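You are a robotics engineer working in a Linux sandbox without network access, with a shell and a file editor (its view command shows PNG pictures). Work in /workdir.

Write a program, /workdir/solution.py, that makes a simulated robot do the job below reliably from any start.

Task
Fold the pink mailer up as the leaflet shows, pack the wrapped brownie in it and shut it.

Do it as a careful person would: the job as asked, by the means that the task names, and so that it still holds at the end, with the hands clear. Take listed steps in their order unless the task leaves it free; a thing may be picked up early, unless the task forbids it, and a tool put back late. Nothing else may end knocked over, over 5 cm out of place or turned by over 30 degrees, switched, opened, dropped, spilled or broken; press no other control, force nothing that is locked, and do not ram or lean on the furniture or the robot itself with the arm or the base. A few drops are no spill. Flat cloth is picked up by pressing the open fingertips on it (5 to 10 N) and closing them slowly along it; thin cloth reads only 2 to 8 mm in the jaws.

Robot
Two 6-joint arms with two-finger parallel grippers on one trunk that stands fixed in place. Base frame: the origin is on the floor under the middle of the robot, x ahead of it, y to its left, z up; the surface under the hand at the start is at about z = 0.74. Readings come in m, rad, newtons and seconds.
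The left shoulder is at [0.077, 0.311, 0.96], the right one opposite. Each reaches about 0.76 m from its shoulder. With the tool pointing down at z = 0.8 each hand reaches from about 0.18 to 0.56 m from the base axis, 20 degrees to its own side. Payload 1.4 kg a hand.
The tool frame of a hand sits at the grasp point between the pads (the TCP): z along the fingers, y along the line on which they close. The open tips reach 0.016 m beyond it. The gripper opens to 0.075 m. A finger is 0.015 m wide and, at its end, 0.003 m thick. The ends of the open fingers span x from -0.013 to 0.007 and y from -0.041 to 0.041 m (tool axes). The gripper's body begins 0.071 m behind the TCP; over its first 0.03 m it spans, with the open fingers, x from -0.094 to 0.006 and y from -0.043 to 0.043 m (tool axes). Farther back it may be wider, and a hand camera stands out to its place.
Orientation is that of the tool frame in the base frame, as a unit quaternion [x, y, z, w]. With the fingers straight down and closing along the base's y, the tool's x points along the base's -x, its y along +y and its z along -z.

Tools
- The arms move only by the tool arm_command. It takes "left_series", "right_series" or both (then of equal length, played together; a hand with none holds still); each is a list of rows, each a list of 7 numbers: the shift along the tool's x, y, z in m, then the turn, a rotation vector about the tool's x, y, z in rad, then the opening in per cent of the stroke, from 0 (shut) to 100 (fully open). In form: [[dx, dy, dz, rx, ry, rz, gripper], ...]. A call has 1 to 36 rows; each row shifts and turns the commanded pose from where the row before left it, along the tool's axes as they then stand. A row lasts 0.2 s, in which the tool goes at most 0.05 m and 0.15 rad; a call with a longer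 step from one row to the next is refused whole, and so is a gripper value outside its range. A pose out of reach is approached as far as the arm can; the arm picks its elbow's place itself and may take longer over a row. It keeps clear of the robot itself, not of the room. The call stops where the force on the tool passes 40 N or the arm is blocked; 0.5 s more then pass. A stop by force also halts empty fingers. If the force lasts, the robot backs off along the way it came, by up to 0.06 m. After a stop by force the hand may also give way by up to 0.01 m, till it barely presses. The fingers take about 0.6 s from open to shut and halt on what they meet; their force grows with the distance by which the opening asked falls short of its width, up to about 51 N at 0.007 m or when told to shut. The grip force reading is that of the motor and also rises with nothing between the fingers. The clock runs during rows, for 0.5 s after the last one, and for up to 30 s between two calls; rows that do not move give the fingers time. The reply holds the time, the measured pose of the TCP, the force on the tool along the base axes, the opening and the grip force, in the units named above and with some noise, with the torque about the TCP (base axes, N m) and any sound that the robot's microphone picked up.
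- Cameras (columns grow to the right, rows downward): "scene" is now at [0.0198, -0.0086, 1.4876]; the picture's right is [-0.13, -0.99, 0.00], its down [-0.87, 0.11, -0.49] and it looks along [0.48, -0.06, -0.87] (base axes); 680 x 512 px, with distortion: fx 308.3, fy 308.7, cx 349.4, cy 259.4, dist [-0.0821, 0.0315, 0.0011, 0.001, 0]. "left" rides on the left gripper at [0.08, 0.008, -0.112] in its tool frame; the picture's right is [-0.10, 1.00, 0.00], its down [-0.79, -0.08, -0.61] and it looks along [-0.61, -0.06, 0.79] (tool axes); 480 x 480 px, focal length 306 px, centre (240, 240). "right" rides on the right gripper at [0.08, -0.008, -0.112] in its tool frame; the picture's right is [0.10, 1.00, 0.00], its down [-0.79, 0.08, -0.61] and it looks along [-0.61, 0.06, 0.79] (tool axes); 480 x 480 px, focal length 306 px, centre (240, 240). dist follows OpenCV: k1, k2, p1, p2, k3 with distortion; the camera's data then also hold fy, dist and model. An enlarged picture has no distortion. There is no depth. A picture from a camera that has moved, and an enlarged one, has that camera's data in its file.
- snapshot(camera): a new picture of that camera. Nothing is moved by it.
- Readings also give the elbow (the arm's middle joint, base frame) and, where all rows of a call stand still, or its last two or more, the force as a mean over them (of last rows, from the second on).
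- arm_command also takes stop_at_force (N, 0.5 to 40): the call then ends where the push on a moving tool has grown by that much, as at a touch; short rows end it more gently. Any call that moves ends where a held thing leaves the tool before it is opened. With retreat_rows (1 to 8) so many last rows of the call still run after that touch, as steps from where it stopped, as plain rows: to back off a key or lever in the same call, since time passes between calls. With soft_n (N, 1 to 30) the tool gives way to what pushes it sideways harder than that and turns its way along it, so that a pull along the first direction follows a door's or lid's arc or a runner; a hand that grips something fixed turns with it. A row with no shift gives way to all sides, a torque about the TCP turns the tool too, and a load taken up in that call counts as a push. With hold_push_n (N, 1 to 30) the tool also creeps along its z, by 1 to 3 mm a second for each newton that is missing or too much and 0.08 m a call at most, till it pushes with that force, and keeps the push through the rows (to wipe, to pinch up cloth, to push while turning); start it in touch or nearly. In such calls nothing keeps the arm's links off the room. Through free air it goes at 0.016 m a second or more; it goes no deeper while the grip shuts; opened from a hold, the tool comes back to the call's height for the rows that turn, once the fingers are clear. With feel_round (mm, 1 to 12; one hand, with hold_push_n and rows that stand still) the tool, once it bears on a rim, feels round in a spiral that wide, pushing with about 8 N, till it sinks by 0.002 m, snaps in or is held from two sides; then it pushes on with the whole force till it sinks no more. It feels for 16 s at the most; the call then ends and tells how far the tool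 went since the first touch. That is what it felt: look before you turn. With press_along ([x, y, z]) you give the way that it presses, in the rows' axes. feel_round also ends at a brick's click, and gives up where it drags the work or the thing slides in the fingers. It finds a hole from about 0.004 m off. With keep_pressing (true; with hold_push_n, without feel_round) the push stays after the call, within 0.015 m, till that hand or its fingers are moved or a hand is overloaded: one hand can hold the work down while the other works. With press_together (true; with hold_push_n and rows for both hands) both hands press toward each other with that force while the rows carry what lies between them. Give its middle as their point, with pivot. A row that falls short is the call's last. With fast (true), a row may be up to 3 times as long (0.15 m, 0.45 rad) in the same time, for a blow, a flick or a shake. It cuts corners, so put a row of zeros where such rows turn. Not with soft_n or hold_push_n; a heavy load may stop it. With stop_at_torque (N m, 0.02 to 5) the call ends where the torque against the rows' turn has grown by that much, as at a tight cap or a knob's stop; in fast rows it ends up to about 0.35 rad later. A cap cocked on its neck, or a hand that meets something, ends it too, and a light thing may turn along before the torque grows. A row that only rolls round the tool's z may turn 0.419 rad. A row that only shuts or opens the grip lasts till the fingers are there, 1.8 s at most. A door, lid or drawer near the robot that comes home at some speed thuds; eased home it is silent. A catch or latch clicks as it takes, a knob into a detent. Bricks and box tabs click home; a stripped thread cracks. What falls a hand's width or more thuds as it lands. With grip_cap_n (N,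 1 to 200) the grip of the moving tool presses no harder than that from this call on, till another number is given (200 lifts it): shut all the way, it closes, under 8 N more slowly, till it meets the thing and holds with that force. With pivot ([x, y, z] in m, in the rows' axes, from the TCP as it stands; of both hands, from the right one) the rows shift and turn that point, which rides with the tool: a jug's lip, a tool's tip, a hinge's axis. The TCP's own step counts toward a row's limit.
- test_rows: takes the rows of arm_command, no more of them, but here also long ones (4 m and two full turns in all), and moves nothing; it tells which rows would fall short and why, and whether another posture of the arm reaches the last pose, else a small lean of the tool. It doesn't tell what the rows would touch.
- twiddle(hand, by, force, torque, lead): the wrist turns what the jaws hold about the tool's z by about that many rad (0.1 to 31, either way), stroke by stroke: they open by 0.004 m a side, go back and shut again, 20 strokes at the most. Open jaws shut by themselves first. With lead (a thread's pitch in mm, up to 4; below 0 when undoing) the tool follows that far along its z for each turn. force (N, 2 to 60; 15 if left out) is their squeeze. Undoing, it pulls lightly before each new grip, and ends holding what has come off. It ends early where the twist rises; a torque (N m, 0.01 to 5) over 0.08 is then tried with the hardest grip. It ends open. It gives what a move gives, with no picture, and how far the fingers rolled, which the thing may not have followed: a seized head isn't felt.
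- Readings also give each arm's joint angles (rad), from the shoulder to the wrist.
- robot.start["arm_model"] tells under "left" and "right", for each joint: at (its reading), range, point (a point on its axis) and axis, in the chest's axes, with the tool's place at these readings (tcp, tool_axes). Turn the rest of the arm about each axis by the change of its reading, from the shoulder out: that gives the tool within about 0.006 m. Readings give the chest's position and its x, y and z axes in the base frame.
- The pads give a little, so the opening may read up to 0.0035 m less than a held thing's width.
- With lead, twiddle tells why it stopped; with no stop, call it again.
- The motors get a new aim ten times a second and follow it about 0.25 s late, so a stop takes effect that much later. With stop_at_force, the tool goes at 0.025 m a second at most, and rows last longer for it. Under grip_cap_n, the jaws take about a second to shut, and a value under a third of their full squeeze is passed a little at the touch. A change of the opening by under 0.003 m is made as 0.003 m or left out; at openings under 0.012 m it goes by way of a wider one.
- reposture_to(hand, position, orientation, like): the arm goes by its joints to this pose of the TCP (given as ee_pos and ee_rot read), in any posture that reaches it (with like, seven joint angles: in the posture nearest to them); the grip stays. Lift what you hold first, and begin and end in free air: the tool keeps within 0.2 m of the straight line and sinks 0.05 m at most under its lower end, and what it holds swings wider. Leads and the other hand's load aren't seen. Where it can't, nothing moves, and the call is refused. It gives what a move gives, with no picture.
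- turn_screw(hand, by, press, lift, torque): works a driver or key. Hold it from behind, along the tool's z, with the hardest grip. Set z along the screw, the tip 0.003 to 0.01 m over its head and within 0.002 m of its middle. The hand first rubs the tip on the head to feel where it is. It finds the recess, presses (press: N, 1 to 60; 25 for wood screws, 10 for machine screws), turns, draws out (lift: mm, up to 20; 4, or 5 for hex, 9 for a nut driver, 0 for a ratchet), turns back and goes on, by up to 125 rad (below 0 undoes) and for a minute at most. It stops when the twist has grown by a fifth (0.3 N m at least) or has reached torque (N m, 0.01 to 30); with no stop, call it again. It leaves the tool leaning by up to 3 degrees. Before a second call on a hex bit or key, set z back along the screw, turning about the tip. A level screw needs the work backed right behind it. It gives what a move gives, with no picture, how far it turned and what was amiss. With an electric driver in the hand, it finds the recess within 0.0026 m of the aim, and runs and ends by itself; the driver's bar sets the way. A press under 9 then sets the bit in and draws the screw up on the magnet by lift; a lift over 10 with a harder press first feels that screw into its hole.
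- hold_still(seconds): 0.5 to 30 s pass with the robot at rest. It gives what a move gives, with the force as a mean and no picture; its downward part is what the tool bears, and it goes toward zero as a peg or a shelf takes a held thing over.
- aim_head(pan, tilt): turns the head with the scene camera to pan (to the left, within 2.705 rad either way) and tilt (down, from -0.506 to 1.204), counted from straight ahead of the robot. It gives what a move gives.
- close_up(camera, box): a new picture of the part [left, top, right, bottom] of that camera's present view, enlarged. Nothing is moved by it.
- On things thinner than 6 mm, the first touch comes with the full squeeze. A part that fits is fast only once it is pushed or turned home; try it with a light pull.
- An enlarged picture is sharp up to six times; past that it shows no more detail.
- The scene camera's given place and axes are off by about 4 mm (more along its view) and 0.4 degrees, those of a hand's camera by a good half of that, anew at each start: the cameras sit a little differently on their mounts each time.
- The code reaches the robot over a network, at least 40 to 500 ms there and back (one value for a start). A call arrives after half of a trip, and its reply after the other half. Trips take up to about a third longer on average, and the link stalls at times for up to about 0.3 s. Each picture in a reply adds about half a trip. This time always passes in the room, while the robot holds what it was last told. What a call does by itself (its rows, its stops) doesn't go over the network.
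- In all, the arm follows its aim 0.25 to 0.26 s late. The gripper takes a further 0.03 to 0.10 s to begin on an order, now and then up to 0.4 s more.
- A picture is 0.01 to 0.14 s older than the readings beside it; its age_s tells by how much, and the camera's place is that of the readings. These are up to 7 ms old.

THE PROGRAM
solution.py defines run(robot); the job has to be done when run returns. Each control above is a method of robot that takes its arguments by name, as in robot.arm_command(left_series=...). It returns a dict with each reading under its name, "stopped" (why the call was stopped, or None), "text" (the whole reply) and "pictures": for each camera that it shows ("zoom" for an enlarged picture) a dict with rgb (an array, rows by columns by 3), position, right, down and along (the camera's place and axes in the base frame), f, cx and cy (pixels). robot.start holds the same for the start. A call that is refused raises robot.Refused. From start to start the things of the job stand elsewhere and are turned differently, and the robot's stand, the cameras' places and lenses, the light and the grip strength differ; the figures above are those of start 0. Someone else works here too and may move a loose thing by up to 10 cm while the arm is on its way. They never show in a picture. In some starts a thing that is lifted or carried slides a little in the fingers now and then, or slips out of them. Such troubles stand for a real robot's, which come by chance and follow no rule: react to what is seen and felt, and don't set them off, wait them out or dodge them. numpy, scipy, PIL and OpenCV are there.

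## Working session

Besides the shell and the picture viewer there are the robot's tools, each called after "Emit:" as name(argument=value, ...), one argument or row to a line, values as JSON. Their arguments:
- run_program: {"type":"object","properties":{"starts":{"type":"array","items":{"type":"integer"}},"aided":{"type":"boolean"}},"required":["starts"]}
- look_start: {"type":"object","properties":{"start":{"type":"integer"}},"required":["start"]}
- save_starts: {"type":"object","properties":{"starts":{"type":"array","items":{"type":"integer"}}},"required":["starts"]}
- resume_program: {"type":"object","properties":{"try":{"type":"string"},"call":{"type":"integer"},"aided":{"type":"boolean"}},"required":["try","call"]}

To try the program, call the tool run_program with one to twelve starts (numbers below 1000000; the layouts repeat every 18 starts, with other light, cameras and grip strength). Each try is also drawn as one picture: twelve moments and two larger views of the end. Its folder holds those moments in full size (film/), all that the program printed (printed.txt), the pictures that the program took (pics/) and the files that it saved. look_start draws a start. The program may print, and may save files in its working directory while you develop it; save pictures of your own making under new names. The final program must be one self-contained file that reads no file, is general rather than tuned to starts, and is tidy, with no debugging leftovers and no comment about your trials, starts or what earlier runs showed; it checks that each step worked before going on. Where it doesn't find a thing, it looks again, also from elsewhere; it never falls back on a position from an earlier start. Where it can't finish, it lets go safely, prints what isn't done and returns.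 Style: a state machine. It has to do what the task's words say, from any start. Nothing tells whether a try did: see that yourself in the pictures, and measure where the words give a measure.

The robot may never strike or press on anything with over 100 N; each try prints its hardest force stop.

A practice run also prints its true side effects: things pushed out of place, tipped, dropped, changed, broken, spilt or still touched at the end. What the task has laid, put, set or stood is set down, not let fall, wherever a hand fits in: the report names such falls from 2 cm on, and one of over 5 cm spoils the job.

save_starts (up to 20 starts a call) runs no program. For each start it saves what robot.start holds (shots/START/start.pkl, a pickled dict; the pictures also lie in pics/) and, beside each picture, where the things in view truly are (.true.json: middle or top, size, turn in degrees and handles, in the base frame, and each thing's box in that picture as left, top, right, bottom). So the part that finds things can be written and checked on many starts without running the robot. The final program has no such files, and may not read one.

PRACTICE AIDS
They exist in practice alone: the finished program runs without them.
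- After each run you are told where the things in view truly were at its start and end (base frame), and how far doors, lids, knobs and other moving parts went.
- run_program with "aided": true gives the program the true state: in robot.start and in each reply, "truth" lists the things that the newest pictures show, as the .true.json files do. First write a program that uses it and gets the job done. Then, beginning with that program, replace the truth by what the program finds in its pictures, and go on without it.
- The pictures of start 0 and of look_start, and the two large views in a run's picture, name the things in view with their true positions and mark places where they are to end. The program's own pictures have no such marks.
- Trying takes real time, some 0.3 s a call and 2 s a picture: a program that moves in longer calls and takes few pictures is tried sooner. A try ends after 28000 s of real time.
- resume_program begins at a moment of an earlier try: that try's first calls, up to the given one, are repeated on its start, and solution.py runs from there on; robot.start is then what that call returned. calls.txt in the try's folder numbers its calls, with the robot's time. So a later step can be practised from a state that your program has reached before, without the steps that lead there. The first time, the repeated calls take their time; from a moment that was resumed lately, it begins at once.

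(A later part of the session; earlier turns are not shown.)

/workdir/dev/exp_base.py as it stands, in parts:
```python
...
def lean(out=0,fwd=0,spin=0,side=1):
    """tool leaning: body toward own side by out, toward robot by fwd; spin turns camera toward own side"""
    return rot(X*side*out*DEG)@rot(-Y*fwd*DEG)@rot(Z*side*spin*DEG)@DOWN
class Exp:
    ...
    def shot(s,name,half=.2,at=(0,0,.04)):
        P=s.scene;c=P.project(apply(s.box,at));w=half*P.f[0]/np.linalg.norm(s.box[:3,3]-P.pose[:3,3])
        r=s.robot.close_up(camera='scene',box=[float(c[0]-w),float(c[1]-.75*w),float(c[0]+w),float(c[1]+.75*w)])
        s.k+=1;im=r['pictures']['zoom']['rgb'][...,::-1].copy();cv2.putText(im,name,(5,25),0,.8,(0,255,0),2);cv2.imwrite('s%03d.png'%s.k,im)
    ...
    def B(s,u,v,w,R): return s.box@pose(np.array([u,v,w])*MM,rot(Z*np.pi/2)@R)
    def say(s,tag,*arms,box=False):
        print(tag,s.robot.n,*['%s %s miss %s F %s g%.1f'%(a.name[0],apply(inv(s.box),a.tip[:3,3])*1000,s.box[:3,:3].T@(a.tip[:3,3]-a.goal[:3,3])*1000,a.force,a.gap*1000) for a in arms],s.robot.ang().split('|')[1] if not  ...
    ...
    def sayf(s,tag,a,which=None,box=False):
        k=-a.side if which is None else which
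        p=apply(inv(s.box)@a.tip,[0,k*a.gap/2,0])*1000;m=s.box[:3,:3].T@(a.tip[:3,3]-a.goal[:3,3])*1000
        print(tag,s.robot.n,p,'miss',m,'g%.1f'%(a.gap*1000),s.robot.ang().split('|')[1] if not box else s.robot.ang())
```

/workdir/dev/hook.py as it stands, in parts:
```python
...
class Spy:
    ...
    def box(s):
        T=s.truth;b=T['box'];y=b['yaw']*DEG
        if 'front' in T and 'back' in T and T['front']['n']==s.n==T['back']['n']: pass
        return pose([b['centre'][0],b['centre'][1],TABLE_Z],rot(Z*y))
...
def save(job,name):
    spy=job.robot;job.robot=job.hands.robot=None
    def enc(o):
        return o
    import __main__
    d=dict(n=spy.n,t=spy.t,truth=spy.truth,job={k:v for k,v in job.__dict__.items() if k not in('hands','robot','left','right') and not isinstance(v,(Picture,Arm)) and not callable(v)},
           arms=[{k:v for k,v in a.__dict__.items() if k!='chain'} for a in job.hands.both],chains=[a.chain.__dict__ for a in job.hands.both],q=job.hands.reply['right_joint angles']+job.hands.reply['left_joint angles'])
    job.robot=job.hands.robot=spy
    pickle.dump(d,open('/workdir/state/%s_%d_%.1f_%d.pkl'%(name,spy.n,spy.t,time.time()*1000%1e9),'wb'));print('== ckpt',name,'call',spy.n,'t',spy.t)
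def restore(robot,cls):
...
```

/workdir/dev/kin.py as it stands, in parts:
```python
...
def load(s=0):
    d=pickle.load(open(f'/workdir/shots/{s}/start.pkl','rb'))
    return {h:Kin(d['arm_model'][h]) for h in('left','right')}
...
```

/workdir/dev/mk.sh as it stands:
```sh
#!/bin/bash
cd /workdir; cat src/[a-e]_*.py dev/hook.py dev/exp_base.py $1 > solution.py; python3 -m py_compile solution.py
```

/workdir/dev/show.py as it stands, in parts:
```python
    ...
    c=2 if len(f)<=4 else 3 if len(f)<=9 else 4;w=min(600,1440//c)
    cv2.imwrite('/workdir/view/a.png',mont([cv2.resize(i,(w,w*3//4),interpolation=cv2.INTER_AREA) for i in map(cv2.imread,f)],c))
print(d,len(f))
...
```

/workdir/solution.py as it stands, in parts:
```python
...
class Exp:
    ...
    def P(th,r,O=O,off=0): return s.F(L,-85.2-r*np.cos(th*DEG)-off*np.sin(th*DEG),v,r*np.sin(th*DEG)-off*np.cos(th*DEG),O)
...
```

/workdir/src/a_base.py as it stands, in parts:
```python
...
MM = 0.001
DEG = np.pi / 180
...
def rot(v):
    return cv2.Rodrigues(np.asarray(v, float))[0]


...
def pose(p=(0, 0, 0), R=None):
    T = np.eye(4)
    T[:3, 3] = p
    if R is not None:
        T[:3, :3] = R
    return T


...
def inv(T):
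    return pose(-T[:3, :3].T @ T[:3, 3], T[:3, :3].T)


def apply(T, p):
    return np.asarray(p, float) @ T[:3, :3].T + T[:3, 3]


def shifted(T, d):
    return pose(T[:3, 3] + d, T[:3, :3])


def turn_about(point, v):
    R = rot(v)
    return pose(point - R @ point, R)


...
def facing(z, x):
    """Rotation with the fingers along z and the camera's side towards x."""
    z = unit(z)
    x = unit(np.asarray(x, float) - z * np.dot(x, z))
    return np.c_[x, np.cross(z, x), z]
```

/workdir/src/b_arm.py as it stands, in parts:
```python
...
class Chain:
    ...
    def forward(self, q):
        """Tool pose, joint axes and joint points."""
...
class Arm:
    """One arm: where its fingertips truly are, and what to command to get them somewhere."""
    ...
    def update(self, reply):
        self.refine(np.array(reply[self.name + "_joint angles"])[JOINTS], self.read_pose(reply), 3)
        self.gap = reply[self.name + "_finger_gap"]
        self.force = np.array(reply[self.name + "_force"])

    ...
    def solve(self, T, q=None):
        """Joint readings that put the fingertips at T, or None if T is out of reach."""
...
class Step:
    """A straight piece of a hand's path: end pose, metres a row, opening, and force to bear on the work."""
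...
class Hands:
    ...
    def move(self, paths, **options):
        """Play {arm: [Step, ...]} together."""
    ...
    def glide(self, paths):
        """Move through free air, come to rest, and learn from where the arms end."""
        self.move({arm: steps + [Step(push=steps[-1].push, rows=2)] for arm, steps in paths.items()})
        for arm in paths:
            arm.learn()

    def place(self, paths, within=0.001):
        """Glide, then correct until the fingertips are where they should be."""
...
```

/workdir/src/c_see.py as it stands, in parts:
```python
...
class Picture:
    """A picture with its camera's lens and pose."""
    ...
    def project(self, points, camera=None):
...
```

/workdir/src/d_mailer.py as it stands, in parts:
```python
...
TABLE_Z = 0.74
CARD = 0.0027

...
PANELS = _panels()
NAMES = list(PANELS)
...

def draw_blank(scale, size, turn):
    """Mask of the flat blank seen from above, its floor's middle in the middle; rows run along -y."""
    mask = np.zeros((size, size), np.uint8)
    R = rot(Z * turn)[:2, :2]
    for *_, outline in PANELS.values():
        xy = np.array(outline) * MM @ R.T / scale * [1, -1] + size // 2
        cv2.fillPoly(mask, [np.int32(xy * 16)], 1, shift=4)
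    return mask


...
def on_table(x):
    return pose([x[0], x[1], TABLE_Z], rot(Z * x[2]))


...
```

Emit:
resume_program(
  try="012_start5",
  call=47,
  aided=true,
)

```text
start 5: the program ran to its end; ended at 257 s after 40 calls; force stops 0; side effects: mailer is still touched; mailer left back ear is still touched; picture: runs/015_start5/film.png
truly, at the start (base frame, m): pink mailer middle [0.341, 0.004, 0.741], turned -85.0 degrees; wrapped brownie middle [0.446, -0.252, 0.754], turned -179.0 degrees; pink mailer inside top [0.345, 0.005, 0.743], turned -85.0 degrees; pink mailer left outer wall middle [0.33, 0.121, 0.741], turned to -0.0 degrees (shut 90.0, open 0.0); pink mailer left wall top middle [0.327, 0.153, 0.741], turned to 0.0 degrees (shut 90.0, open 0.0); pink mailer left front ear middle [0.247, 0.106, 0.741], turned to -0.0 degrees (shut 90.0, open 0.0); pink mailer left inner wall middle [0.324, 0.185, 0.741], turned to 0.0 degrees (shut 90.0, open 0.0); pink mailer left back ear middle [0.415, 0.121, 0.741], turned to 0.0 degrees (shut 90.0, open 0.0); pink mailer front wall middle [0.256, -0.003, 0.741], turned to 0.0 degrees (shut 90.0, open 0.0); pink mailer back wall middle [0.426, 0.012, 0.741], turned to -0.0 degrees (shut 90.0, open 0.0); pink mailer left lid wing middle [0.501, 0.117, 0.741], turned to 0.0 degrees (shut 90.0, open 0.0); pink mailer lid middle [0.509, 0.02, 0.741], turned to -0.0 degrees (shut 90.0, open 0.0); pink mailer right outer wall middle [0.351, -0.113, 0.741], turned to -0.0 degrees (shut 90.0, open 0.0); pink mailer right front ear middle [0.267, -0.113, 0.741], turned to -0.0 degrees (shut 90.0, open 0.0); pink mailer right back ear middle [0.434, -0.098, 0.741], turned to 0.0 degrees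 (shut 90.0, open 0.0); pink mailer right wall top middle [0.354, -0.145, 0.741], turned to 0.0 degrees (shut 90.0, open 0.0)
truly, at the end (base frame, m): pink mailer middle [0.341, 0.004, 0.741], turned -85.0 degrees; wrapped brownie middle [0.446, -0.252, 0.754], turned -179.0 degrees; pink mailer inside top [0.345, 0.004, 0.743], turned -85.0 degrees; pink mailer left back ear middle [0.418, 0.096, 0.766], turned to 89.9 degrees (shut 90.0, open 0.0); pink mailer right outer wall middle [0.351, -0.113, 0.742], turned to 0.0 degrees (shut 90.0, open 0.0); pink mailer back wall middle [0.426, 0.011, 0.741], turned to 0.0 degrees (shut 90.0, open 0.0); pink mailer front wall middle [0.256, -0.003, 0.742], turned to 0.0 degrees (shut 90.0, open 0.0); pink mailer right back ear middle [0.434, -0.098, 0.742], turned to 0.0 degrees (shut 90.0, open 0.0); pink mailer right front ear middle [0.266, -0.113, 0.742], turned to 0.0 degrees (shut 90.0, open 0.0); pink mailer right wall top middle [0.354, -0.145, 0.742], turned to -0.0 degrees (shut 90.0, open 0.0); pink mailer left outer wall middle [0.331, 0.121, 0.741], turned to 0.0 degrees (shut 90.0, open 0.0); pink mailer left lid wing middle [0.502, 0.116, 0.742], turned to -0.0 degrees (shut 90.0, open 0.0); pink mailer left wall top middle [0.328, 0.153, 0.742], turned to -0.0 degrees (shut 90.0, open 0.0); pink mailer lid middle [0.51, 0.018, 0.742], turned to -0.0 degrees (shut 90.0, open 0.0); pink mailer right inner wall middle [0.356, -0.177, 0.742], turned to -0.0 degrees (shut 90.0, open 0.0); pink mailer left inner wall middle [0.326, 0.185, 0.742], turned to -0.0 degrees (shut 90.0, open 0.0)
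truly, parts that move: pink mailer left outer wall turns from 90 (shut) to 0 (open) degrees: -0 at the start, -0 to -0 on the way, 0 at the end; pink mailer left wall top turns from 90 (shut) to 0 (open) degrees: 0 at the start, 0 to 0 on the way, -0 at the end; pink mailer left front ear turns from 90 (shut) to 0 (open) degrees: -0 at the start, -0 to -0 on the way, 0 at the end; pink mailer left inner wall turns from 90 (shut) to 0 (open) degrees: 0 at the start, 0 to 0 on the way, -0 at the end; pink mailer left back ear turns from 90 (shut) to 0 (open) degrees: 0 at the start, 0 to 163.6 on the way, 89.9 at the end; pink mailer front wall turns from 90 (shut) to 0 (open) degrees: 0 at the start, 0 to 0 on the way, 0 at the end; pink mailer back wall turns from 90 (shut) to 0 (open) degrees: -0 at the start, -0 to -0 on the way, 0 at the end; pink mailer left lid wing turns from 90 (shut) to 0 (open) degrees: 0 at the start, 0 to 0 on the way, -0 at the end
restored /workdir/state/heldR_47_137.6_235746207.pkl 0.0000
down 53 [-139.5   78.     0. ] miss [ 0.5 -0.2  0. ] g75.0  
in 54 [-134.2   76.9   -0.4] miss [ 1.9 -1.   0.1] g75.0  
arc 55 [-133.4   77.8   -0.5] miss [ 2.6 -0.2 -3.4] g75.0  LBE=0.8
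arc 56 [-133.1   78.     2.5] miss [ 2.5  0.1 -3.9] g75.0  LBE=3.8
arc 57 [-132.7   78.2    5.7] miss [ 2.3  0.3 -4.2] g75.0  LBE=7.7
arc 58 [-131.9   78.2    9.8] miss [ 2.3  0.2 -3.8] g75.0  LBE=12.3
arc 59 [-131.2   78.1   12.9] miss [ 1.9  0.2 -4.1] g75.0  LBE=15.6
arc 60 [-130.4   78.2   15.6] miss [ 1.   0.3 -5.5] g75.0  LBE=18.6
off 61 [-148.    77.9   30.3] miss [ 0.7 -0.2  0.5] g75.0  LBE=3.3
down 66 [-146.    76.2    2. ] miss [-0.1 -1.6  0.4] g74.8  LBE=3.3
in 67 [-128.5   77.5    2.1] miss [ 1.6 -0.7  0. ] g75.0  LBE=8.1
push 68 [-124.9   78.8   14.6] miss [-4.6  0.8 -5.7] g75.0  LBE=22.8
  rel 69 [-125.5   78.1    2.7] miss [-0.2  0.1 -1. ] g75.0  LBE=12.2
push 70 [-118.3   76.8   24.1] miss [-4.3 -1.  -4.5] g75.0  LBE=35.5
  rel 71 [-124.6   76.5    2.4] miss [ 0.6 -1.5 -1.2] g75.0  LBE=15.5
push 72 [-111.3   76.5   28.7] miss [-5.4 -1.2 -6.4] g75.0  LBE=46.8
  rel 73 [-123.2   77.1    3.8] miss [ 1.9 -1.   0.3] g75.0  LBE=21.6
push 74 [-100.    80.    35.8] miss [-4.   2.2 -3.1] g75.0  LBE=67.3
  rel 75 [-124.6   76.3    2.7] miss [ 0.6 -1.6 -0.9] g75.0  LBE=32.9
push 76 [-88.6  78.2  37.8] miss [-3.1  0.5 -2.5] g75.0  LBE=84.1
  rel 77 [-122.3   75.7   12. ] miss [ 0.6 -2.1 -1.7] g75.0  LBE=42.3
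push 78 [-78.4  78.   36.6] miss [-3.3  0.3 -2.2] g75.0  LBE=100.7
  rel 80 [-118.    77.5   22.4] miss [ 0.1 -0.6 -0.6] g75.0  LBE=52.2
push 81 [-68.4  77.1  33.9] miss [-3.  -0.7 -0.9] g75.0  LBE=117.3
  rel 82 [-111.1   77.1   29.5] miss [-0.1 -0.8 -1.2] g75.0  LBE=60.8
push 83 [-57.6  76.3  25.2] miss [-3.  -1.3 -0.5] g75.0  LBE=140.3
  rel 84 [-98.4  76.7  35.8] miss [ 0.7 -1.4 -2. ] g75.0  LBE=73.5
push 85 [-49.8  77.   14.3] miss [-2.2 -0.8  0.6] g75.0  LBE=163.6
  rel 86 [-84.8  77.4  38.1] miss [ 0.4 -0.6 -1.9] g75.0  LBE=91.2
20s 87 [-85.5  76.4  39.2] miss [-0.4 -1.5 -0.7] g75.0  LBE=89.9
```

```bash
cd /workdir
cat > dev/e.py <<'E'
def run(robot):
    s,tag=restore(robot,Exp)
    L,R=s.left,s.right;H=s.hands;P=s.scene;out=[]
    for nm,O,g,ax in(('side',lean(70,15,0),0,0),('side2',lean(70,15,0),100,0),('front',lean(70,15,90),0,1),('front2',lean(70,15,90),100,1)):
        T=pose([.33,.06,.88],O)
        if R.solve(T) is None:print('no',nm);continue
        H.glide({R:[Step(T,.02,g)]});c=P.project(apply(R.tip,[-.01,0,-.09]));w=85
        z=Picture(s.robot.close_up(camera='scene',box=[float(c[0]-w),float(c[1]-.75*w),float(c[0]+w),float(c[1]+.75*w)])['pictures']['zoom'])
        pickle.dump((z.__dict__,R.tip,R.gap),open('/workdir/state/hand_%s.pk'%nm,'wb'))
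E
dev/mk.sh dev/e.py
```

```text
(no output)
```

Emit:
resume_program(
  try="007_start5",
  call=44,
)

```text
start 5: the program ran to its end; ended at 144 s after 8 calls; force stops 0; side effects: none; picture: runs/016_start5/film.png
truly, at the start (base frame, m): pink mailer middle [0.341, 0.004, 0.741], turned -85.0 degrees; wrapped brownie middle [0.446, -0.252, 0.754], turned -179.0 degrees; pink mailer inside top [0.345, 0.005, 0.743], turned -85.0 degrees; pink mailer left outer wall middle [0.33, 0.121, 0.741], turned to -0.0 degrees (shut 90.0, open 0.0); pink mailer left wall top middle [0.327, 0.153, 0.741], turned to 0.0 degrees (shut 90.0, open 0.0); pink mailer left front ear middle [0.247, 0.106, 0.741], turned to -0.0 degrees (shut 90.0, open 0.0); pink mailer left inner wall middle [0.324, 0.185, 0.741], turned to 0.0 degrees (shut 90.0, open 0.0); pink mailer left back ear middle [0.415, 0.121, 0.741], turned to 0.0 degrees (shut 90.0, open 0.0); pink mailer front wall middle [0.256, -0.003, 0.741], turned to 0.0 degrees (shut 90.0, open 0.0); pink mailer back wall middle [0.426, 0.012, 0.741], turned to -0.0 degrees (shut 90.0, open 0.0); pink mailer left lid wing middle [0.501, 0.117, 0.741], turned to 0.0 degrees (shut 90.0, open 0.0); pink mailer lid middle [0.509, 0.02, 0.741], turned to -0.0 degrees (shut 90.0, open 0.0); pink mailer right outer wall middle [0.351, -0.113, 0.741], turned to -0.0 degrees (shut 90.0, open 0.0); pink mailer right front ear middle [0.267, -0.113, 0.741], turned to -0.0 degrees (shut 90.0, open 0.0); pink mailer right back ear middle [0.434, -0.098, 0.741], turned to 0.0 degrees (shut 90.0, open 0.0); pink mailer right wall top middle [0.354, -0.145, 0.741], turned to 0.0 degrees (shut 90.0, open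 0.0)
truly, at the end (base frame, m): pink mailer middle [0.341, 0.004, 0.741], turned -85.0 degrees; wrapped brownie middle [0.446, -0.252, 0.754], turned -179.0 degrees; pink mailer inside top [0.345, 0.005, 0.743], turned -85.0 degrees; pink mailer left outer wall middle [0.33, 0.121, 0.741], turned to -0.0 degrees (shut 90.0, open 0.0); pink mailer front wall middle [0.256, -0.003, 0.741], turned to 0.0 degrees (shut 90.0, open 0.0); pink mailer left front ear middle [0.247, 0.106, 0.741], turned to -0.0 degrees (shut 90.0, open 0.0); pink mailer left wall top middle [0.327, 0.153, 0.741], turned to 0.0 degrees (shut 90.0, open 0.0); pink mailer back wall middle [0.426, 0.012, 0.741], turned to -0.0 degrees (shut 90.0, open 0.0); pink mailer left back ear middle [0.415, 0.121, 0.741], turned to 0.0 degrees (shut 90.0, open 0.0); pink mailer left inner wall middle [0.324, 0.185, 0.741], turned to 0.0 degrees (shut 90.0, open 0.0); pink mailer right outer wall middle [0.351, -0.113, 0.741], turned to -0.0 degrees (shut 90.0, open 0.0); pink mailer right front ear middle [0.267, -0.113, 0.741], turned to -0.0 degrees (shut 90.0, open 0.0); pink mailer right back ear middle [0.434, -0.098, 0.741], turned to 0.0 degrees (shut 90.0, open 0.0); pink mailer lid middle [0.509, 0.02, 0.741], turned to -0.0 degrees (shut 90.0, open 0.0); pink mailer left lid wing middle [0.501, 0.117, 0.741], turned to 0.0 degrees (shut 90.0, open 0.0); pink mailer right lid wing middle [0.519, -0.078, 0.741], turned to 0.0 degrees (shut 90.0, open 0.0)
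truly, parts that move: pink mailer left outer wall turns from 90 (shut) to 0 (open) degrees: -0 at the start, -0 to -0 on the way, -0 at the end; pink mailer left wall top turns from 90 (shut) to 0 (open) degrees: 0 at the start, 0 to 0 on the way, 0 at the end; pink mailer left front ear turns from 90 (shut) to 0 (open) degrees: -0 at the start, -0 to -0 on the way, -0 at the end; pink mailer left inner wall turns from 90 (shut) to 0 (open) degrees: 0 at the start, 0 to 0 on the way, 0 at the end; pink mailer left back ear turns from 90 (shut) to 0 (open) degrees: 0 at the start, 0 to 0 on the way, 0 at the end; pink mailer front wall turns from 90 (shut) to 0 (open) degrees: 0 at the start, 0 to 0 on the way, 0 at the end; pink mailer back wall turns from 90 (shut) to 0 (open) degrees: -0 at the start, -0 to -0 on the way, -0 at the end; pink mailer left lid wing turns from 90 (shut) to 0 (open) degrees: 0 at the start, 0 to 0 on the way, 0 at the end
restored /workdir/state/cal_44_129.5_234929139.pkl 0.0000
```

```bash
cd /workdir; cat > dev/lib.py <<'E'
import glob,pickle,sys,json
for f in sorted(glob.glob('/workdir/src/[a-e]_*.py')): exec(compile(open(f).read(),f,'exec'))
np.set_printoptions(precision=1,suppress=True,linewidth=200)
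E
cat > /tmp/h.py <<'E'
exec(open('/workdir/dev/lib.py').read())
ims=[]
for nm,ax in(('side',0),('side2',0),('front',1),('front2',1)):
    try:d,T,g=pickle.load(open('/workdir/state/hand_%s.pk'%nm,'rb'))
    except: continue
    p=Picture.__new__(Picture);p.__dict__.update(d)
    print(nm,apply(inv(T),p.pose[:3,3])*1000)
    a,b=np.meshgrid(np.arange(30,-230,-.4),np.arange(-110,110,.4))
    P=np.zeros(a.shape+(3,));P[...,2]=a;P[...,ax]=b
    if ax:P[...,0]=-30
    im=cv2.remap(p.rgb[...,::-1],p.project(apply(T,P*MM)).astype(np.float32),None,cv2.INTER_LINEAR)
    im=(255*(im/255.)**.5).astype(np.uint8)
    for k in range(-220,40,20):
        c=int((30-k)/.4);im[::4,c]=(0,255,0);cv2.putText(im,str(k),(c-12,12),0,.4,(0,255,255))
    for k in range(-100,110,20):
        c=int((k+110)/.4);im[c,::4]=(0,255,0);cv2.putText(im,str(k),(0,c),0,.4,(0,255,255))
    ims.append(im)
while len(ims)<4:ims.append(ims[0]*0)
cv2.imwrite('/workdir/view/a.png',np.vstack([np.hstack(ims[:2]),np.hstack(ims[2:])]))
d=pickle.load(open('/workdir/state/cal_44_129.5_234929139.pkl','rb'))
c=d['chains'][1];print(apply(inv(c['tool']),c['point'])*1000, c['low'],c['high'],c['point'])
E
python3 /tmp/h.py
```

```text
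side [ 230.6  539.  -360.1]
side2 [ 234.2  540.1 -355. ]
front [-539.6  233.8 -358.1]
front2 [-541.2  233.5 -353. ]
[[ 233.3  260.9   24.8]
 [ 218.1  246.6  -15.7]
 [ 139.5  172.3 -256.4]
 [ -43.9   -0.1 -240.3]
 [ -72.7  -27.1 -166.3]
 [ -44.    -0.  -131. ]] [-2.6 -1.5  0.  -1.5  0.  -2.1] [3.  2.1 3.1 1.5 3.1 2.1] [[ 0.1 -0.3  0.9]
 [ 0.1 -0.3  1. ]
 [ 0.1 -0.4  1.2]
 [ 0.3 -0.6  1.2]
 [ 0.4 -0.6  1.1]
 [ 0.3 -0.6  1.1]]
```

View /workdir/view/a.png

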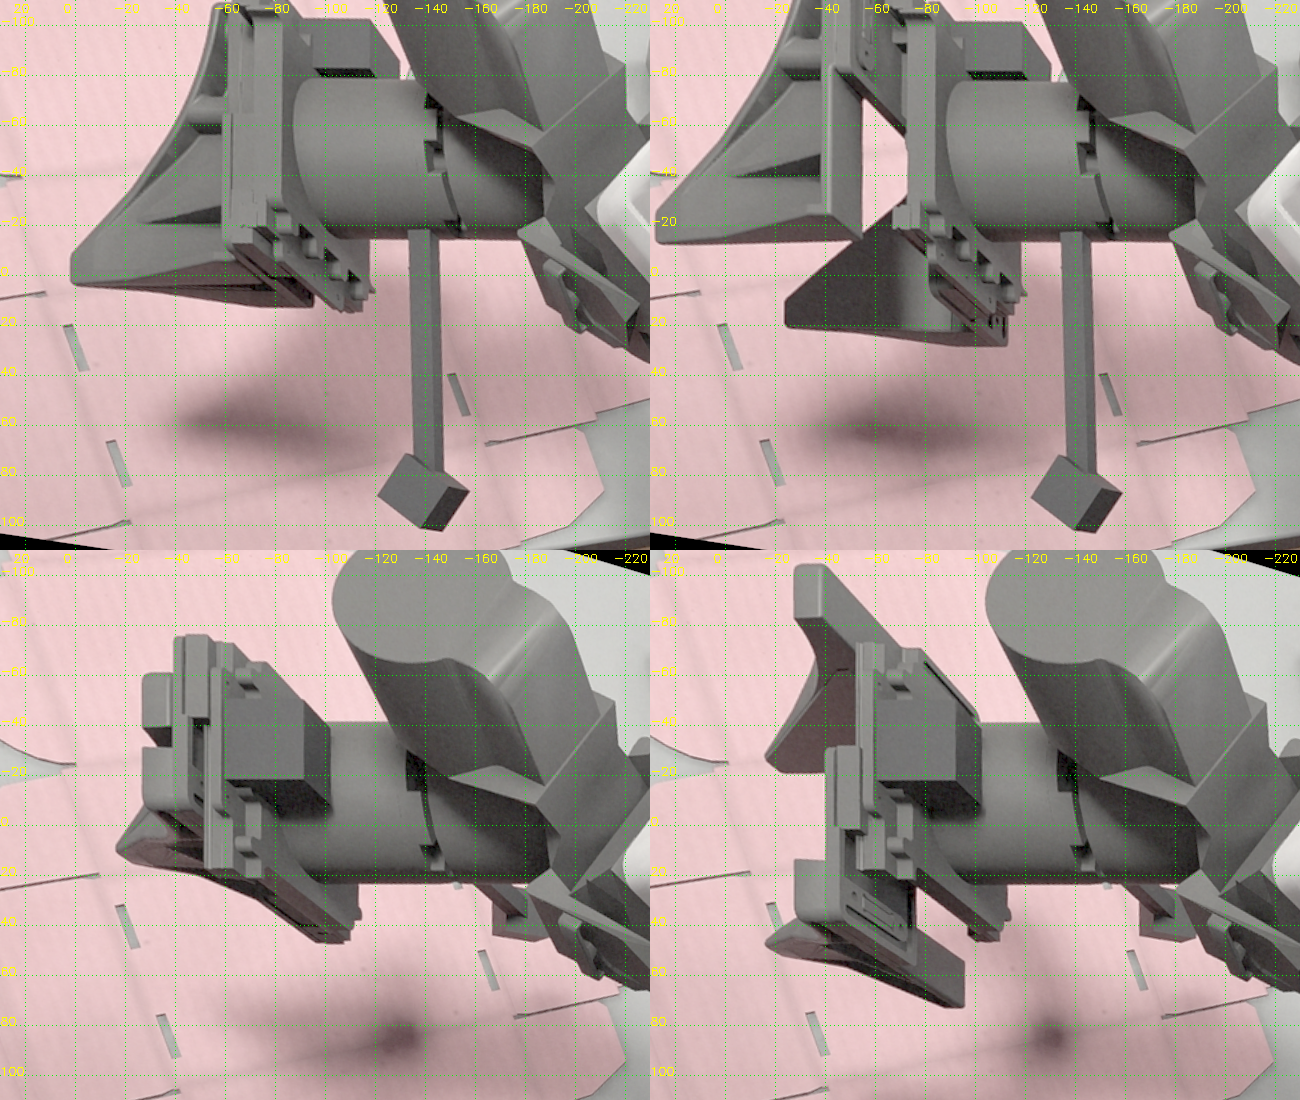

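```bash
cd /workdir; python3 - <<'E'
s=open('src/d_mailer.py').read()
s=s.replace('''def draw_blank(''','''def fold(angles):
    """Each panel's move from the flat blank, in the mailer's frame, for {name: degrees}."""
    moves = {None: np.eye(4)}
    for name, (parent, (u, v), axis, _) in PANELS.items():
        moves[name] = moves[parent] @ turn_about(np.array([u * MM, v * MM, CARD / 2]), axis * angles.get(name, 0) * DEG)
    return moves


def draw_blank(''',1).replace("CARD = 0.0027","CARD = 0.003")
open('src/d_mailer.py','w').write(s)
E
cat > dev/chk.py <<'E'
exec(open('/workdir/dev/lib.py').read())
from scipy.spatial import ConvexHull,cKDTree
from scipy.ndimage import distance_transform_edt as edt
DOWN=facing(-Z,-X)
def lean(out=0,fwd=0,spin=0,side=1): return rot(X*side*out*DEG)@rot(-Y*fwd*DEG)@rot(Z*side*spin*DEG)@DOWN
st=pickle.load(open('/workdir/shots/5/start.pkl','rb'))
ARM={1:Arm('right',st),-1:Arm('left',st)}
def surf(V,h):
    V=np.array(V,float);out=[]
    for s in ConvexHull(V).simplices:
        a,b,c=V[s];n=int(max(np.linalg.norm(b-a),np.linalg.norm(c-a),np.linalg.norm(c-b))/h)+1
        out+=[a+(b-a)*i/n+(c-a)*j/n for i in range(n+1) for j in range(n+1-i)]
    out=np.array(out);_,k=np.unique(np.round(out/h*1.3),axis=0,return_index=True);return np.r_[V,out[k]]
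def bx(x,y,z): return list(itertools.product(x,y,z))
FP=[[(5.5,0,0),(-7,0,0),(5.5,2.7,0),(-7,2.7,0),(5.5,0,-15),(-19,0,-15),(5.5,5.5,-15),(-19,3,-15),(-5,5.5,-15)],
    [(5.5,0,-15),(-19,0,-15),(5.5,5.5,-15),(-19,3,-15),(-5,5.5,-15),(5.5,0,-40),(-42,0,-40),(5.5,14,-40),(-42,5,-40),(-15,14,-40)],
    [(5.5,0,-40),(-42,0,-40),(5.5,14,-40),(-42,5,-40),(-15,14,-40),(5.5,0,-72),(-95,0,-66),(-95,0,-72),(5.5,27,-72),(-95,27,-72)],bx((-95,5.5),(0,27),(-72,-87))]
cyl=[(-44+30*np.cos(a),30*np.sin(a),z) for a in np.arange(12)*np.pi/6 for z in(-100,-195)]
BP=[bx((-94,6),(-46,46),(-87,-102)),cyl,bx((-100,-70),(-20,20),(-100,-130)),bx((-15,75),(-6,6),(-135,-146)),bx((72,102),(-20,20),(-122,-158))]
FIN=np.concatenate([surf(p,h) for p,h in zip(FP,(2.5,4,7,9))]);BODY=np.concatenate([surf(p,10) for p in BP])
def cloud(gap): 
    f=FIN+[0,gap/2,0];return np.r_[f,f*[1,-1,1],BODY]
SDF={}
for n,(_,_,_,o) in PANELS.items():
    m=np.zeros((900,900),np.uint8);cv2.fillPoly(m,[np.int32((np.array(o)+450)*16)],1,shift=4);SDF[n]=edt(1-m).astype(np.float32)
def dist(P,angles,names=NAMES):
    M=fold(angles);out={}
    for n in names:
        q=apply(inv(M[n]),P*MM)*1000;ij=np.clip(np.round(q[:,:2]+450).astype(int),0,899)
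        out[n]=np.hypot(SDF[n][ij[:,1],ij[:,0]],q[:,2]-1.5)-1.5
    return out
BOX=on_table([.36,0,-np.pi/2])
def setbox(x,y=0,yaw=-90):
    global BOX;BOX=on_table([x,y,yaw*DEG])
def tipT(p,o,side,at=(0,0,0)):
    """pose in box frame; p=(u,v,w) given for right hand; at = point of hand (mm, tip frame, y mirrored)"""
    return pose(np.array([p[0]*side,p[1],p[2]])*MM,rot(Z*np.pi/2)@lean(*o,side))@pose(-np.array(at)*[1,side,1]*MM)
QL={}
def ik(side,T):
    a=ARM[side];q=a.solve(BOX@T,QL.get(side))
    if q is None:q=a.solve(BOX@T)
    if q is not None:QL[side]=q
    return q
def links(side,q):
    _,ax,pt=ARM[side].chain.forward(q);B=inv(BOX);pt=apply(B,pt)*1000;ax=ax@BOX[:3,:3];c=[]
    for t in np.linspace(0,1,8):c.append([*(pt[2]+(pt[3]-pt[2])*t),35])
    for t in np.linspace(0,1,8):c.append([*(pt[1]+(pt[2]-pt[1])*t),40])
    for t in(-15,0,15):c.append([*(pt[4]+ax[4]*t),33])
    c.append([*((pt[3]+pt[4])/2),35]);return np.array(c)
def check(side,T,gap,angles,skip=10,other=None):
    C=cloud(gap);P=apply(T,C*MM)*1000;far=C[:,2]<-skip;q=ik(side,T)
    d=dist(P,angles);res=sorted((v[far].min(),n,-C[far][v[far].argmin(),2]) for n,v in d.items())
    s=' '.join('%s:%.0f@%.0f'%(n.replace('right ','R').replace('left ','L'),v,z) for v,n,z in res[:3] if v<12)+' tab%.0f'%P[far,2].min()
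    if q is None:return 'NOIK '+s
    ch=ARM[side].chain;m=np.minimum(q-ch.low,ch.high-q);s='J%d:%.2f '%(m.argmin()+1,m.min())+s
    Lk=links(side,q);lk=min((v-Lk[:,3]).min() for v in dist(Lk[:,:3],angles).values())
    if lk<15:s+=' link%.0f'%lk
    W=apply(BOX,P*MM);pl=np.hypot(np.maximum(W[:,0]-.15,0),np.maximum(np.maximum(W[:,2]-.9,.87-W[:,2]),0)).min()*1000
    if pl<40:s+=' plate%.0f'%pl
    if other is not None:
        T2,g2=other;q2=ik(-side,T2);A=np.r_[np.c_[P[::3],np.zeros(len(P[::3]))],Lk];P2=apply(T2,cloud(g2)[::3]*MM)*1000;B=np.c_[P2,np.zeros(len(P2))]
        if q2 is not None:B=np.r_[B,links(-side,q2)]
        s+=' hand%.0f'%(np.linalg.norm(A[:,None,:3]-B[None,:,:3],axis=2)-A[:,None,3]-B[None,:,3]).min()
    return s
def on(name,p,angles,side=1):
    """box point (mm, as for right side) of blank point p on the panel"""
    return apply(fold(angles)[name],np.array(p)*MM)*1000
def draw(items,angles,views=((20,35),(90,5),(0,5)),sc=1.0,W=420,Hh=360):
    ims=[];M=fold(angles)
    for az,el in views:
        R=rot(X*(90-el)*DEG).T@rot(-Z*az*DEG);im=np.full((Hh,W,3),255,np.uint8);polys=[]
        for n,(_,_,_,o) in PANELS.items():polys.append((apply(M[n],np.c_[o,np.full(len(o),1.5)]*MM)*1000,(190,170,240)))
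        for T,g in items:
            for V in [np.array(p)+[0,g/2,0] for p in FP]+[(np.array(p)+[0,g/2,0])*[1,-1,1] for p in FP]+BP:
                V=apply(T,np.array(V,float)*MM)*1000;c=V@R.T;polys.append((V[ConvexHull(c[:,:2]).vertices],(150,150,150)))
        for V,col in sorted(polys,key=lambda p:(p[0]@R.T)[:,2].mean()):
            c=np.int32((V@R.T)[:,:2]*[sc,-sc]+[W/2,Hh*.72]);o=im.copy();cv2.fillPoly(o,[c],col);im=cv2.addWeighted(im,.4,o,.6,0);cv2.polylines(im,[c],True,(0,0,0),1)
        ims.append(im)
    return np.hstack(ims)
if __name__=='__main__':
    setbox(.36)
    for (o,sp),(o2,sp2),d in[((0,0),(0,0),143),((15,0),(15,0),63),((30,0),(0,0),63),((45,0),(0,0),20),((0,90),(0,90),228),((30,90),(30,90),62),((30,0),(30,90),-8)]:
        print(check(1,tipT((d-30,0,44),(o2,0,sp2),1),0,{},other=(tipT((30,0,44),(o,0,sp),-1),0)))
    for o,x in[((0,0,45),.214),((0,0,90),.228),((30,15,90),.243),((30,30,90),.253),((50,30,90),.262),((30,0,0),.264),((30,0,0),.171)]:
        print(o,check(1,tipT((50,x*1000-360,1),o,1),0,{}))
E
python3 dev/chk.py
```

```text
J4:0.76  tab54 hand18
J4:0.91  tab53 hand20
J4:0.64  tab54 hand21
J4:0.55  tab54 hand4
J4:0.88  tab54 hand12
J3:1.08  tab51 hand0
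J5:1.16  tab51 hand0
(0, 0, 45) J3:1.00  tab12 plate0
(0, 0, 90) J3:1.01  tab12
(30, 15, 90) J3:0.39 front:5@11 tab6 plate19
(30, 30, 90) J3:0.33 front:2@11 tab4 plate0
(50, 30, 90) J4:0.08 front:-1@11 tab-16 plate0
(30, 0, 0) J3:0.69 front:5@11 tab8 plate12
(30, 0, 0) J3:0.36  tab8 plate0
```

```bash
cd /workdir; cat > /tmp/p.py <<'E'
exec(open('/workdir/dev/chk.py').read().split("if __name__")[0])
setbox(.36)
res=[]
for p in[(40,-30,3),(60,-35,3),(130,0,3),(150,0,3),(170,0,3)]:
  for o in itertools.product((20,35,50,60),(0,15,30),(-45,-20,0,45,90)):
    T=tipT(p,o,1);q=ik(1,T)
    if q is None:continue
    ch=ARM[1].chain
    if np.minimum(q-ch.low,ch.high-q).min()<.15:continue
    C=cloud(0);P=apply(T,C*MM)*1000
    if P[C[:,2]<-10,2].min()<4.5:continue
    W=apply(BOX,P*MM);pl=np.hypot(np.maximum(W[:,0]-.15,0),np.maximum(np.maximum(W[:,2]-.9,.87-W[:,2]),0)).min()*1000
    if pl<20:continue
    for th in range(30,180,5):
        if min(v.min() for v in dist(P,{'back':th,'lid':0},['back','lid','tuck','right wing','right back ear','left wing']).values())<6:break
    res.append((p,th,o,int(pl)))
for p in set(r[0] for r in res):print(p,sorted([r[1:] for r in res if r[0]==p])[::-1][:6])
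for x in(.3,.36,.41):
  setbox(x)
  for f in (0,10,20):print(x,f,check(-1,tipT((129,182,0),(10,f,0),-1,(0,-37.5,0)),75,{}))
  for o in[(50,0,0),(50,-15,0),(50,-10,-15),(55,-10,20)]:
    print(x,o,[check(-1,tipT(on('lid',(70,175,-3),{'back':th}),o,-1),0,{'back':th,'left wing':0}) for th in(25,60,90,130,168)])
E
python3 /tmp/p.py
```

```text
(40, -30, 3) [(125, (35, 30, 90), 56), (125, (20, 30, 90), 56), (120, (35, 30, -45), 31), (115, (50, 30, -20), 35), (115, (35, 15, 90), 101), (115, (20, 15, 90), 104)]
(60, -35, 3) [(130, (50, 30, -20), 32), (130, (35, 30, -45), 27), (125, (35, 30, 90), 51), (125, (20, 30, 90), 51), (120, (35, 15, -45), 50), (120, (20, 15, 90), 99)]
(130, 0, 3) [(175, (50, 30, -20), 60), (175, (35, 30, -20), 57), (175, (35, 30, -45), 58), (175, (35, 15, -45), 85), (170, (50, 15, -20), 77), (170, (35, 30, 0), 62)]
(150, 0, 3) [(175, (50, 30, -20), 60), (175, (50, 15, 0), 76), (175, (50, 15, -20), 77), (175, (50, 0, 0), 108), (175, (35, 30, 0), 62), (175, (35, 30, -20), 57)]
(170, 0, 3) [(175, (50, 30, -20), 60), (175, (50, 15, 0), 76), (175, (50, 15, -20), 77), (175, (50, 0, 0), 108), (175, (35, 30, 45), 97), (175, (35, 30, 0), 62)]
0.3 0 J4:0.59 Lwing:9@10 tab10
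0.3 10 J4:0.92 Lwing:8@11 tab9
0.3 20 J4:1.22 Lwing:7@11 tab7
0.3 (50, 0, 0) ['J5:0.69 Lwing:-1@28 lid:-1@11 tab51', 'J5:0.69 Lwing:-1@40 lid:-1@13 tab105', 'J5:0.70 Lwing:-1@11 lid:-1@11 tab123', 'J3:0.66 Lwing:1@11 lid:3@11 tab98 plate32', 'J3:0.44 Lwing:5@11 lid:6@11 tab34 plate0']
0.3 (50, -15, 0) ['J4:0.30 Lwing:-1@23 lid:-1@15 tab50', 'J4:0.44 Lwing:-1@13 lid:-1@13 tab104', 'J4:0.61 Lwing:0@11 lid:0@11 tab122', 'J5:0.64 Lwing:4@11 lid:6@11 tab97', 'J5:0.64 Lwing:6@11 lid:8@11 tab33 plate25']
0.3 (50, -10, -15) ['J4:0.58 lid:-1@11 Lwing:-1@15 tab41', 'J5:0.65 Lwing:-1@15 lid:-1@13 tab95', 'J5:0.65 Lwing:-1@11 lid:0@11 tab114', 'J5:0.65 Lwing:3@11 lid:4@11 tab89', 'J3:0.64 Lwing:6@11 lid:7@11 tab24 plate12']
0.3 (55, -10, 20) ['J5:0.57 Lwing:-1@13 lid:-1@13 tuck:11@32 tab49', 'J5:0.57 Lwing:-1@13 lid:-1@11 tab103', 'J5:0.57 Lwing:-1@13 lid:-0@11 tab121', 'J5:0.57 Lwing:3@11 lid:5@11 tab96', 'J5:0.58 Lwing:4@11 lid:7@11 tab32 plate22']
0.36 0 NOIK Lwing:9@10 tab10
0.36 10 J4:0.67 Lwing:8@11 tab9
0.36 20 J4:1.04 Lwing:7@11 tab7
0.36 (50, 0, 0) ['J5:0.68 Lwing:-1@28 lid:-1@11 tab51', 'J5:0.69 Lwing:-1@40 lid:-1@13 tab105', 'J5:0.69 Lwing:-1@11 lid:-1@11 tab123', 'J5:0.71 Lwing:1@11 lid:3@11 tab98', 'J3:0.70 Lwing:5@11 lid:6@11 tab34']
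0.36 (50, -15, 0) ['NOIK Lwing:-1@23 lid:-1@15 tab50', 'NOIK Lwing:-1@13 lid:-1@13 tab104', 'J4:0.38 Lwing:0@11 lid:0@11 tab122', 'J5:0.64 Lwing:4@11 lid:6@11 tab97', 'J5:0.64 Lwing:6@11 lid:8@11 tab33']
0.36 (50, -10, -15) ['NOIK lid:-1@11 Lwing:-1@15 tab41', 'J4:0.37 Lwing:-1@15 lid:-1@13 tab95', 'J4:0.60 Lwing:-1@11 lid:0@11 tab114', 'J5:0.65 Lwing:3@11 lid:4@11 tab89', 'J5:0.65 Lwing:6@11 lid:7@11 tab24']
0.36 (55, -10, 20) ['NOIK Lwing:-1@13 lid:-1@13 tuck:11@32 tab49', 'J4:0.39 Lwing:-1@13 lid:-1@11 tab103', 'J5:0.57 Lwing:-1@13 lid:-0@11 tab121', 'J5:0.57 Lwing:3@11 lid:5@11 tab96', 'J5:0.57 Lwing:4@11 lid:7@11 tab32']
0.41 0 NOIK Lwing:9@10 tab10
0.41 10 NOIK Lwing:8@11 tab9
0.41 20 J3:0.80 Lwing:7@11 tab7
0.41 (50, 0, 0) ['NOIK Lwing:-1@28 lid:-1@11 tab51', 'J4:0.58 Lwing:-1@40 lid:-1@13 tab105', 'J5:0.69 Lwing:-1@11 lid:-1@11 tab123', 'J5:0.70 Lwing:1@11 lid:3@11 tab98', 'J5:0.70 Lwing:5@11 lid:6@11 tab34']
0.41 (50, -15, 0) ['NOIK Lwing:-1@23 lid:-1@15 tab50', 'NOIK Lwing:-1@13 lid:-1@13 tab104', 'NOIK Lwing:0@11 lid:0@11 tab122', 'J4:0.57 Lwing:4@11 lid:6@11 tab97', 'J5:0.64 Lwing:6@11 lid:8@11 tab33']
0.41 (50, -10, -15) ['NOIK lid:-1@11 Lwing:-1@15 tab41', 'NOIK Lwing:-1@15 lid:-1@13 tab95', 'J4:0.37 Lwing:-1@11 lid:0@11 tab114', 'J5:0.65 Lwing:3@11 lid:4@11 tab89', 'J5:0.65 Lwing:6@11 lid:7@11 tab24']
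0.41 (55, -10, 20) ['NOIK Lwing:-1@13 lid:-1@13 tuck:11@32 tab49', 'NOIK Lwing:-1@13 lid:-1@11 tab103', 'J4:0.38 Lwing:-1@13 lid:-0@11 tab121', 'J5:0.57 Lwing:3@11 lid:5@11 tab96', 'J5:0.57 Lwing:4@11 lid:7@11 tab32']
```

```bash
cd /workdir; cat >> dev/exp_base.py <<'E'
    def at(s,a,p,o,gap=0,x=0):
        """pose with the outer finger's end at box point p (given for the right side)"""
        return s.box@pose(np.array([p[0]*a.side,p[1],p[2]])*MM,rot(Z*np.pi/2)@lean(*o,a.side))@pose([-x*MM,a.side*gap*MM/2,0])
    def vec(s,a,f): return s.box[:3,:3]@(np.array(f,float)*[a.side,1,1])
    def press(s,a,p,o,F=15,g=0,up=80):
        H=s.hands;p=np.array([*p,3.]);H.move({a:[Step(s.at(a,p+Z*up,o),.03,g)]});H.glide({a:[Step(s.at(a,p+Z*8,o),.015)]});H.move({a:[Step(s.at(a,p,o),.004),Step(push=-F*Z,rows=2)]})
    def lift(s,a,d=(0,0,80)):
        s.hands.move({a:[Step(rows=1),Step(shifted(a.goal,s.vec(a,d)*MM),.02)]})
    def sync(s):
        b=s.robot.truth['box'];T=pose([b['centre'][0],b['centre'][1],TABLE_Z],rot(Z*b['yaw']*DEG))
        if not hasattr(s,'off'):s.off=s.box@inv(pose([.341,.004,TABLE_Z],rot(Z*-85*DEG)))
        s.box=s.off@T
    def A(s,n): return s.robot.truth[n]['now']
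def on(name,p,angles): return apply(fold(angles)[name],np.array(p)*MM)*1000
def way(name,d,angles): return fold(angles)[name][:3,:3]@np.array(d,float)
E
cat > dev/e.py <<'E'
def run(robot):
    s,tag=restore(robot,Exp)
    L,R=s.left,s.right;H=s.hands;a=L
    s.press(R,(20,35),(25,0,0),25);s.say('hold',R,box=True)
    o=(10,10,0);v=180
    H.move({a:[Step(s.at(a,(135,v,60),o,75),.03,100)]})
    H.place({a:[Step(s.at(a,(129.5,v,6),o,75),.015)]})
    H.move({a:[Step(s.at(a,(129,v,1),o,75),.003,push=-1*Z,rows=2)]});s.sayf('down',a)
    H.move({a:[Step(s.at(a,(124,v,1),o,75),.003,push=s.vec(a,(-6,0,-1.5)),rows=4)]});s.sayf('in',a,box=True)
    def st(t):
        k=min(1,t/6);an={'back':t,'lid':5*k,'right wing':6*k}
        return Step(s.at(a,on('right wing',(124,v,1),an),o,75),.002,push=s.vec(a,way('right wing',(-5,0,1.3*k),an)))
    t0=0
    for t in (1,3,6,10,15,20,25):
        H.move({a:[st(x) for x in np.linspace(t0,t,4)[1:]]});t0=t;s.sayf('arc',a)
    s.shot('a',.2,(-.05,.1,.02))
    H.move({a:[Step(rows=2),Step(shifted(a.goal,s.vec(a,(20,0,0))*MM),.005)]});s.sayf('off',a,box=True)
    save(s,'w1')
E
dev/mk.sh dev/e.py
```

```text
(no output)
```

Emit:
resume_program(
  try="007_start5",
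  call=44,
  aided=true,
)

```text
start 5: the program ran to its end; ended at 170 s after 19 calls; force stops 0; side effects: mailer is still touched; picture: runs/017_start5/film.png
truly, at the start (base frame, m): pink mailer middle [0.341, 0.004, 0.741], turned -85.0 degrees; wrapped brownie middle [0.446, -0.252, 0.754], turned -179.0 degrees; pink mailer inside top [0.345, 0.005, 0.743], turned -85.0 degrees; pink mailer left outer wall middle [0.33, 0.121, 0.741], turned to -0.0 degrees (shut 90.0, open 0.0); pink mailer left wall top middle [0.327, 0.153, 0.741], turned to 0.0 degrees (shut 90.0, open 0.0); pink mailer left front ear middle [0.247, 0.106, 0.741], turned to -0.0 degrees (shut 90.0, open 0.0); pink mailer left inner wall middle [0.324, 0.185, 0.741], turned to 0.0 degrees (shut 90.0, open 0.0); pink mailer left back ear middle [0.415, 0.121, 0.741], turned to 0.0 degrees (shut 90.0, open 0.0); pink mailer front wall middle [0.256, -0.003, 0.741], turned to 0.0 degrees (shut 90.0, open 0.0); pink mailer back wall middle [0.426, 0.012, 0.741], turned to -0.0 degrees (shut 90.0, open 0.0); pink mailer left lid wing middle [0.501, 0.117, 0.741], turned to 0.0 degrees (shut 90.0, open 0.0); pink mailer lid middle [0.509, 0.02, 0.741], turned to -0.0 degrees (shut 90.0, open 0.0); pink mailer right outer wall middle [0.351, -0.113, 0.741], turned to -0.0 degrees (shut 90.0, open 0.0); pink mailer right front ear middle [0.267, -0.113, 0.741], turned to -0.0 degrees (shut 90.0, open 0.0); pink mailer right back ear middle [0.434, -0.098, 0.741], turned to 0.0 degrees (shut 90.0, open 0.0); pink mailer right wall top middle [0.354, -0.145, 0.741], turned to 0.0 degrees (shut 90.0, open 0.0)
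truly, at the end (base frame, m): pink mailer middle [0.341, 0.004, 0.741], turned -85.0 degrees; wrapped brownie middle [0.446, -0.252, 0.754], turned -179.0 degrees; pink mailer inside top [0.345, 0.005, 0.743], turned -85.0 degrees; pink mailer back wall middle [0.426, 0.012, 0.742], turned to 0.1 degrees (shut 90.0, open 0.0); pink mailer left lid wing middle [0.502, 0.117, 0.742], turned to -0.2 degrees (shut 90.0, open 0.0); pink mailer right back ear middle [0.434, -0.098, 0.742], turned to 0.0 degrees (shut 90.0, open 0.0); pink mailer right outer wall middle [0.351, -0.113, 0.741], turned to 0.0 degrees (shut 90.0, open 0.0); pink mailer left back ear middle [0.415, 0.121, 0.742], turned to 0.0 degrees (shut 90.0, open 0.0); pink mailer front wall middle [0.256, -0.003, 0.742], turned to -0.0 degrees (shut 90.0, open 0.0); pink mailer right wall top middle [0.354, -0.145, 0.742], turned to -0.0 degrees (shut 90.0, open 0.0); pink mailer lid middle [0.51, 0.019, 0.742], turned to -0.0 degrees (shut 90.0, open 0.0); pink mailer right front ear middle [0.266, -0.113, 0.742], turned to 0.0 degrees (shut 90.0, open 0.0); pink mailer left outer wall middle [0.33, 0.121, 0.742], turned to 0.0 degrees (shut 90.0, open 0.0); pink mailer right lid wing middle [0.519, -0.079, 0.742], turned to -0.0 degrees (shut 90.0, open 0.0); pink mailer right inner wall middle [0.356, -0.177, 0.742], turned to -0.0 degrees (shut 90.0, open 0.0); pink mailer tuck flap middle [0.589, 0.026, 0.742], turned to -0.0 degrees (shut 90.0, open 0.0)
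truly, parts that move: pink mailer left outer wall turns from 90 (shut) to 0 (open) degrees: -0 at the start, -0 to -0 on the way, 0 at the end; pink mailer left wall top turns from 90 (shut) to 0 (open) degrees: 0 at the start, 0 to 0 on the way, -0 at the end; pink mailer left front ear turns from 90 (shut) to 0 (open) degrees: -0 at the start, -0 to -0 on the way, -0 at the end; pink mailer left inner wall turns from 90 (shut) to 0 (open) degrees: 0 at the start, 0 to 0 on the way, 0 at the end; pink mailer left back ear turns from 90 (shut) to 0 (open) degrees: 0 at the start, 0 to 0 on the way, 0 at the end; pink mailer front wall turns from 90 (shut) to 0 (open) degrees: 0 at the start, 0 to 0 on the way, -0 at the end; pink mailer back wall turns from 90 (shut) to 0 (open) degrees: -0 at the start, -0 to 4.7 on the way, 0.1 at the end; pink mailer left lid wing turns from 90 (shut) to 0 (open) degrees: 0 at the start, -0.2 to 14.1 on the way, -0.2 at the end
restored /workdir/state/cal_44_129.5_234929139.pkl 0.0000
hold 47 r [22.9 30.5 -3.4] miss [ 2.9 -4.5 -6.4] F [ 0.  -0.8 27.8] g0.0 box [0.341, 0.004, 0.741] -85.0 0 | 
down 53 [-130.9  179.5    1.1] miss [-2.  -0.4 -0.1] g74.8  
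in 54 [-122.9  178.3    0.6] miss [ 1.  -1.9  0.1] g75.0 box [0.341, 0.004, 0.741] -85.0 0 | 
arc 55 [-122.5  178.5    2.4] miss [ 1.5 -1.5 -2.2] g75.0  LW=2.2
arc 56 [-122.4  178.4    8.4] miss [ 1.5 -1.  -4.1] g75.0  back=1.5 LW=6.4
arc 57 [-121.1  176.8   23. ] miss [ 2.7 -0.9 -1. ] g75.0  back=4.7 lid=1.6 LW=14.1
arc 58 [-101.1  176.8   38.8] miss [22.2 -0.3  8.4] g75.0  
arc 59 [-92.7 176.   48.3] miss [30.3  1.5  8.5] g75.0  
arc 60 [-90.1 168.   58.8] miss [32.8 -1.6  9.6] g75.0  
arc 61 [-88.6 164.6  69.3] miss [34.2 -0.4 10.7] g75.0  
off 63 [-142.6  162.9   61.7] miss [ 1.2 -0.7 -1.1] g75.0 box [0.341, 0.004, 0.741] -85.0 0 | 
== ckpt w1 call 63 t 169.7
```

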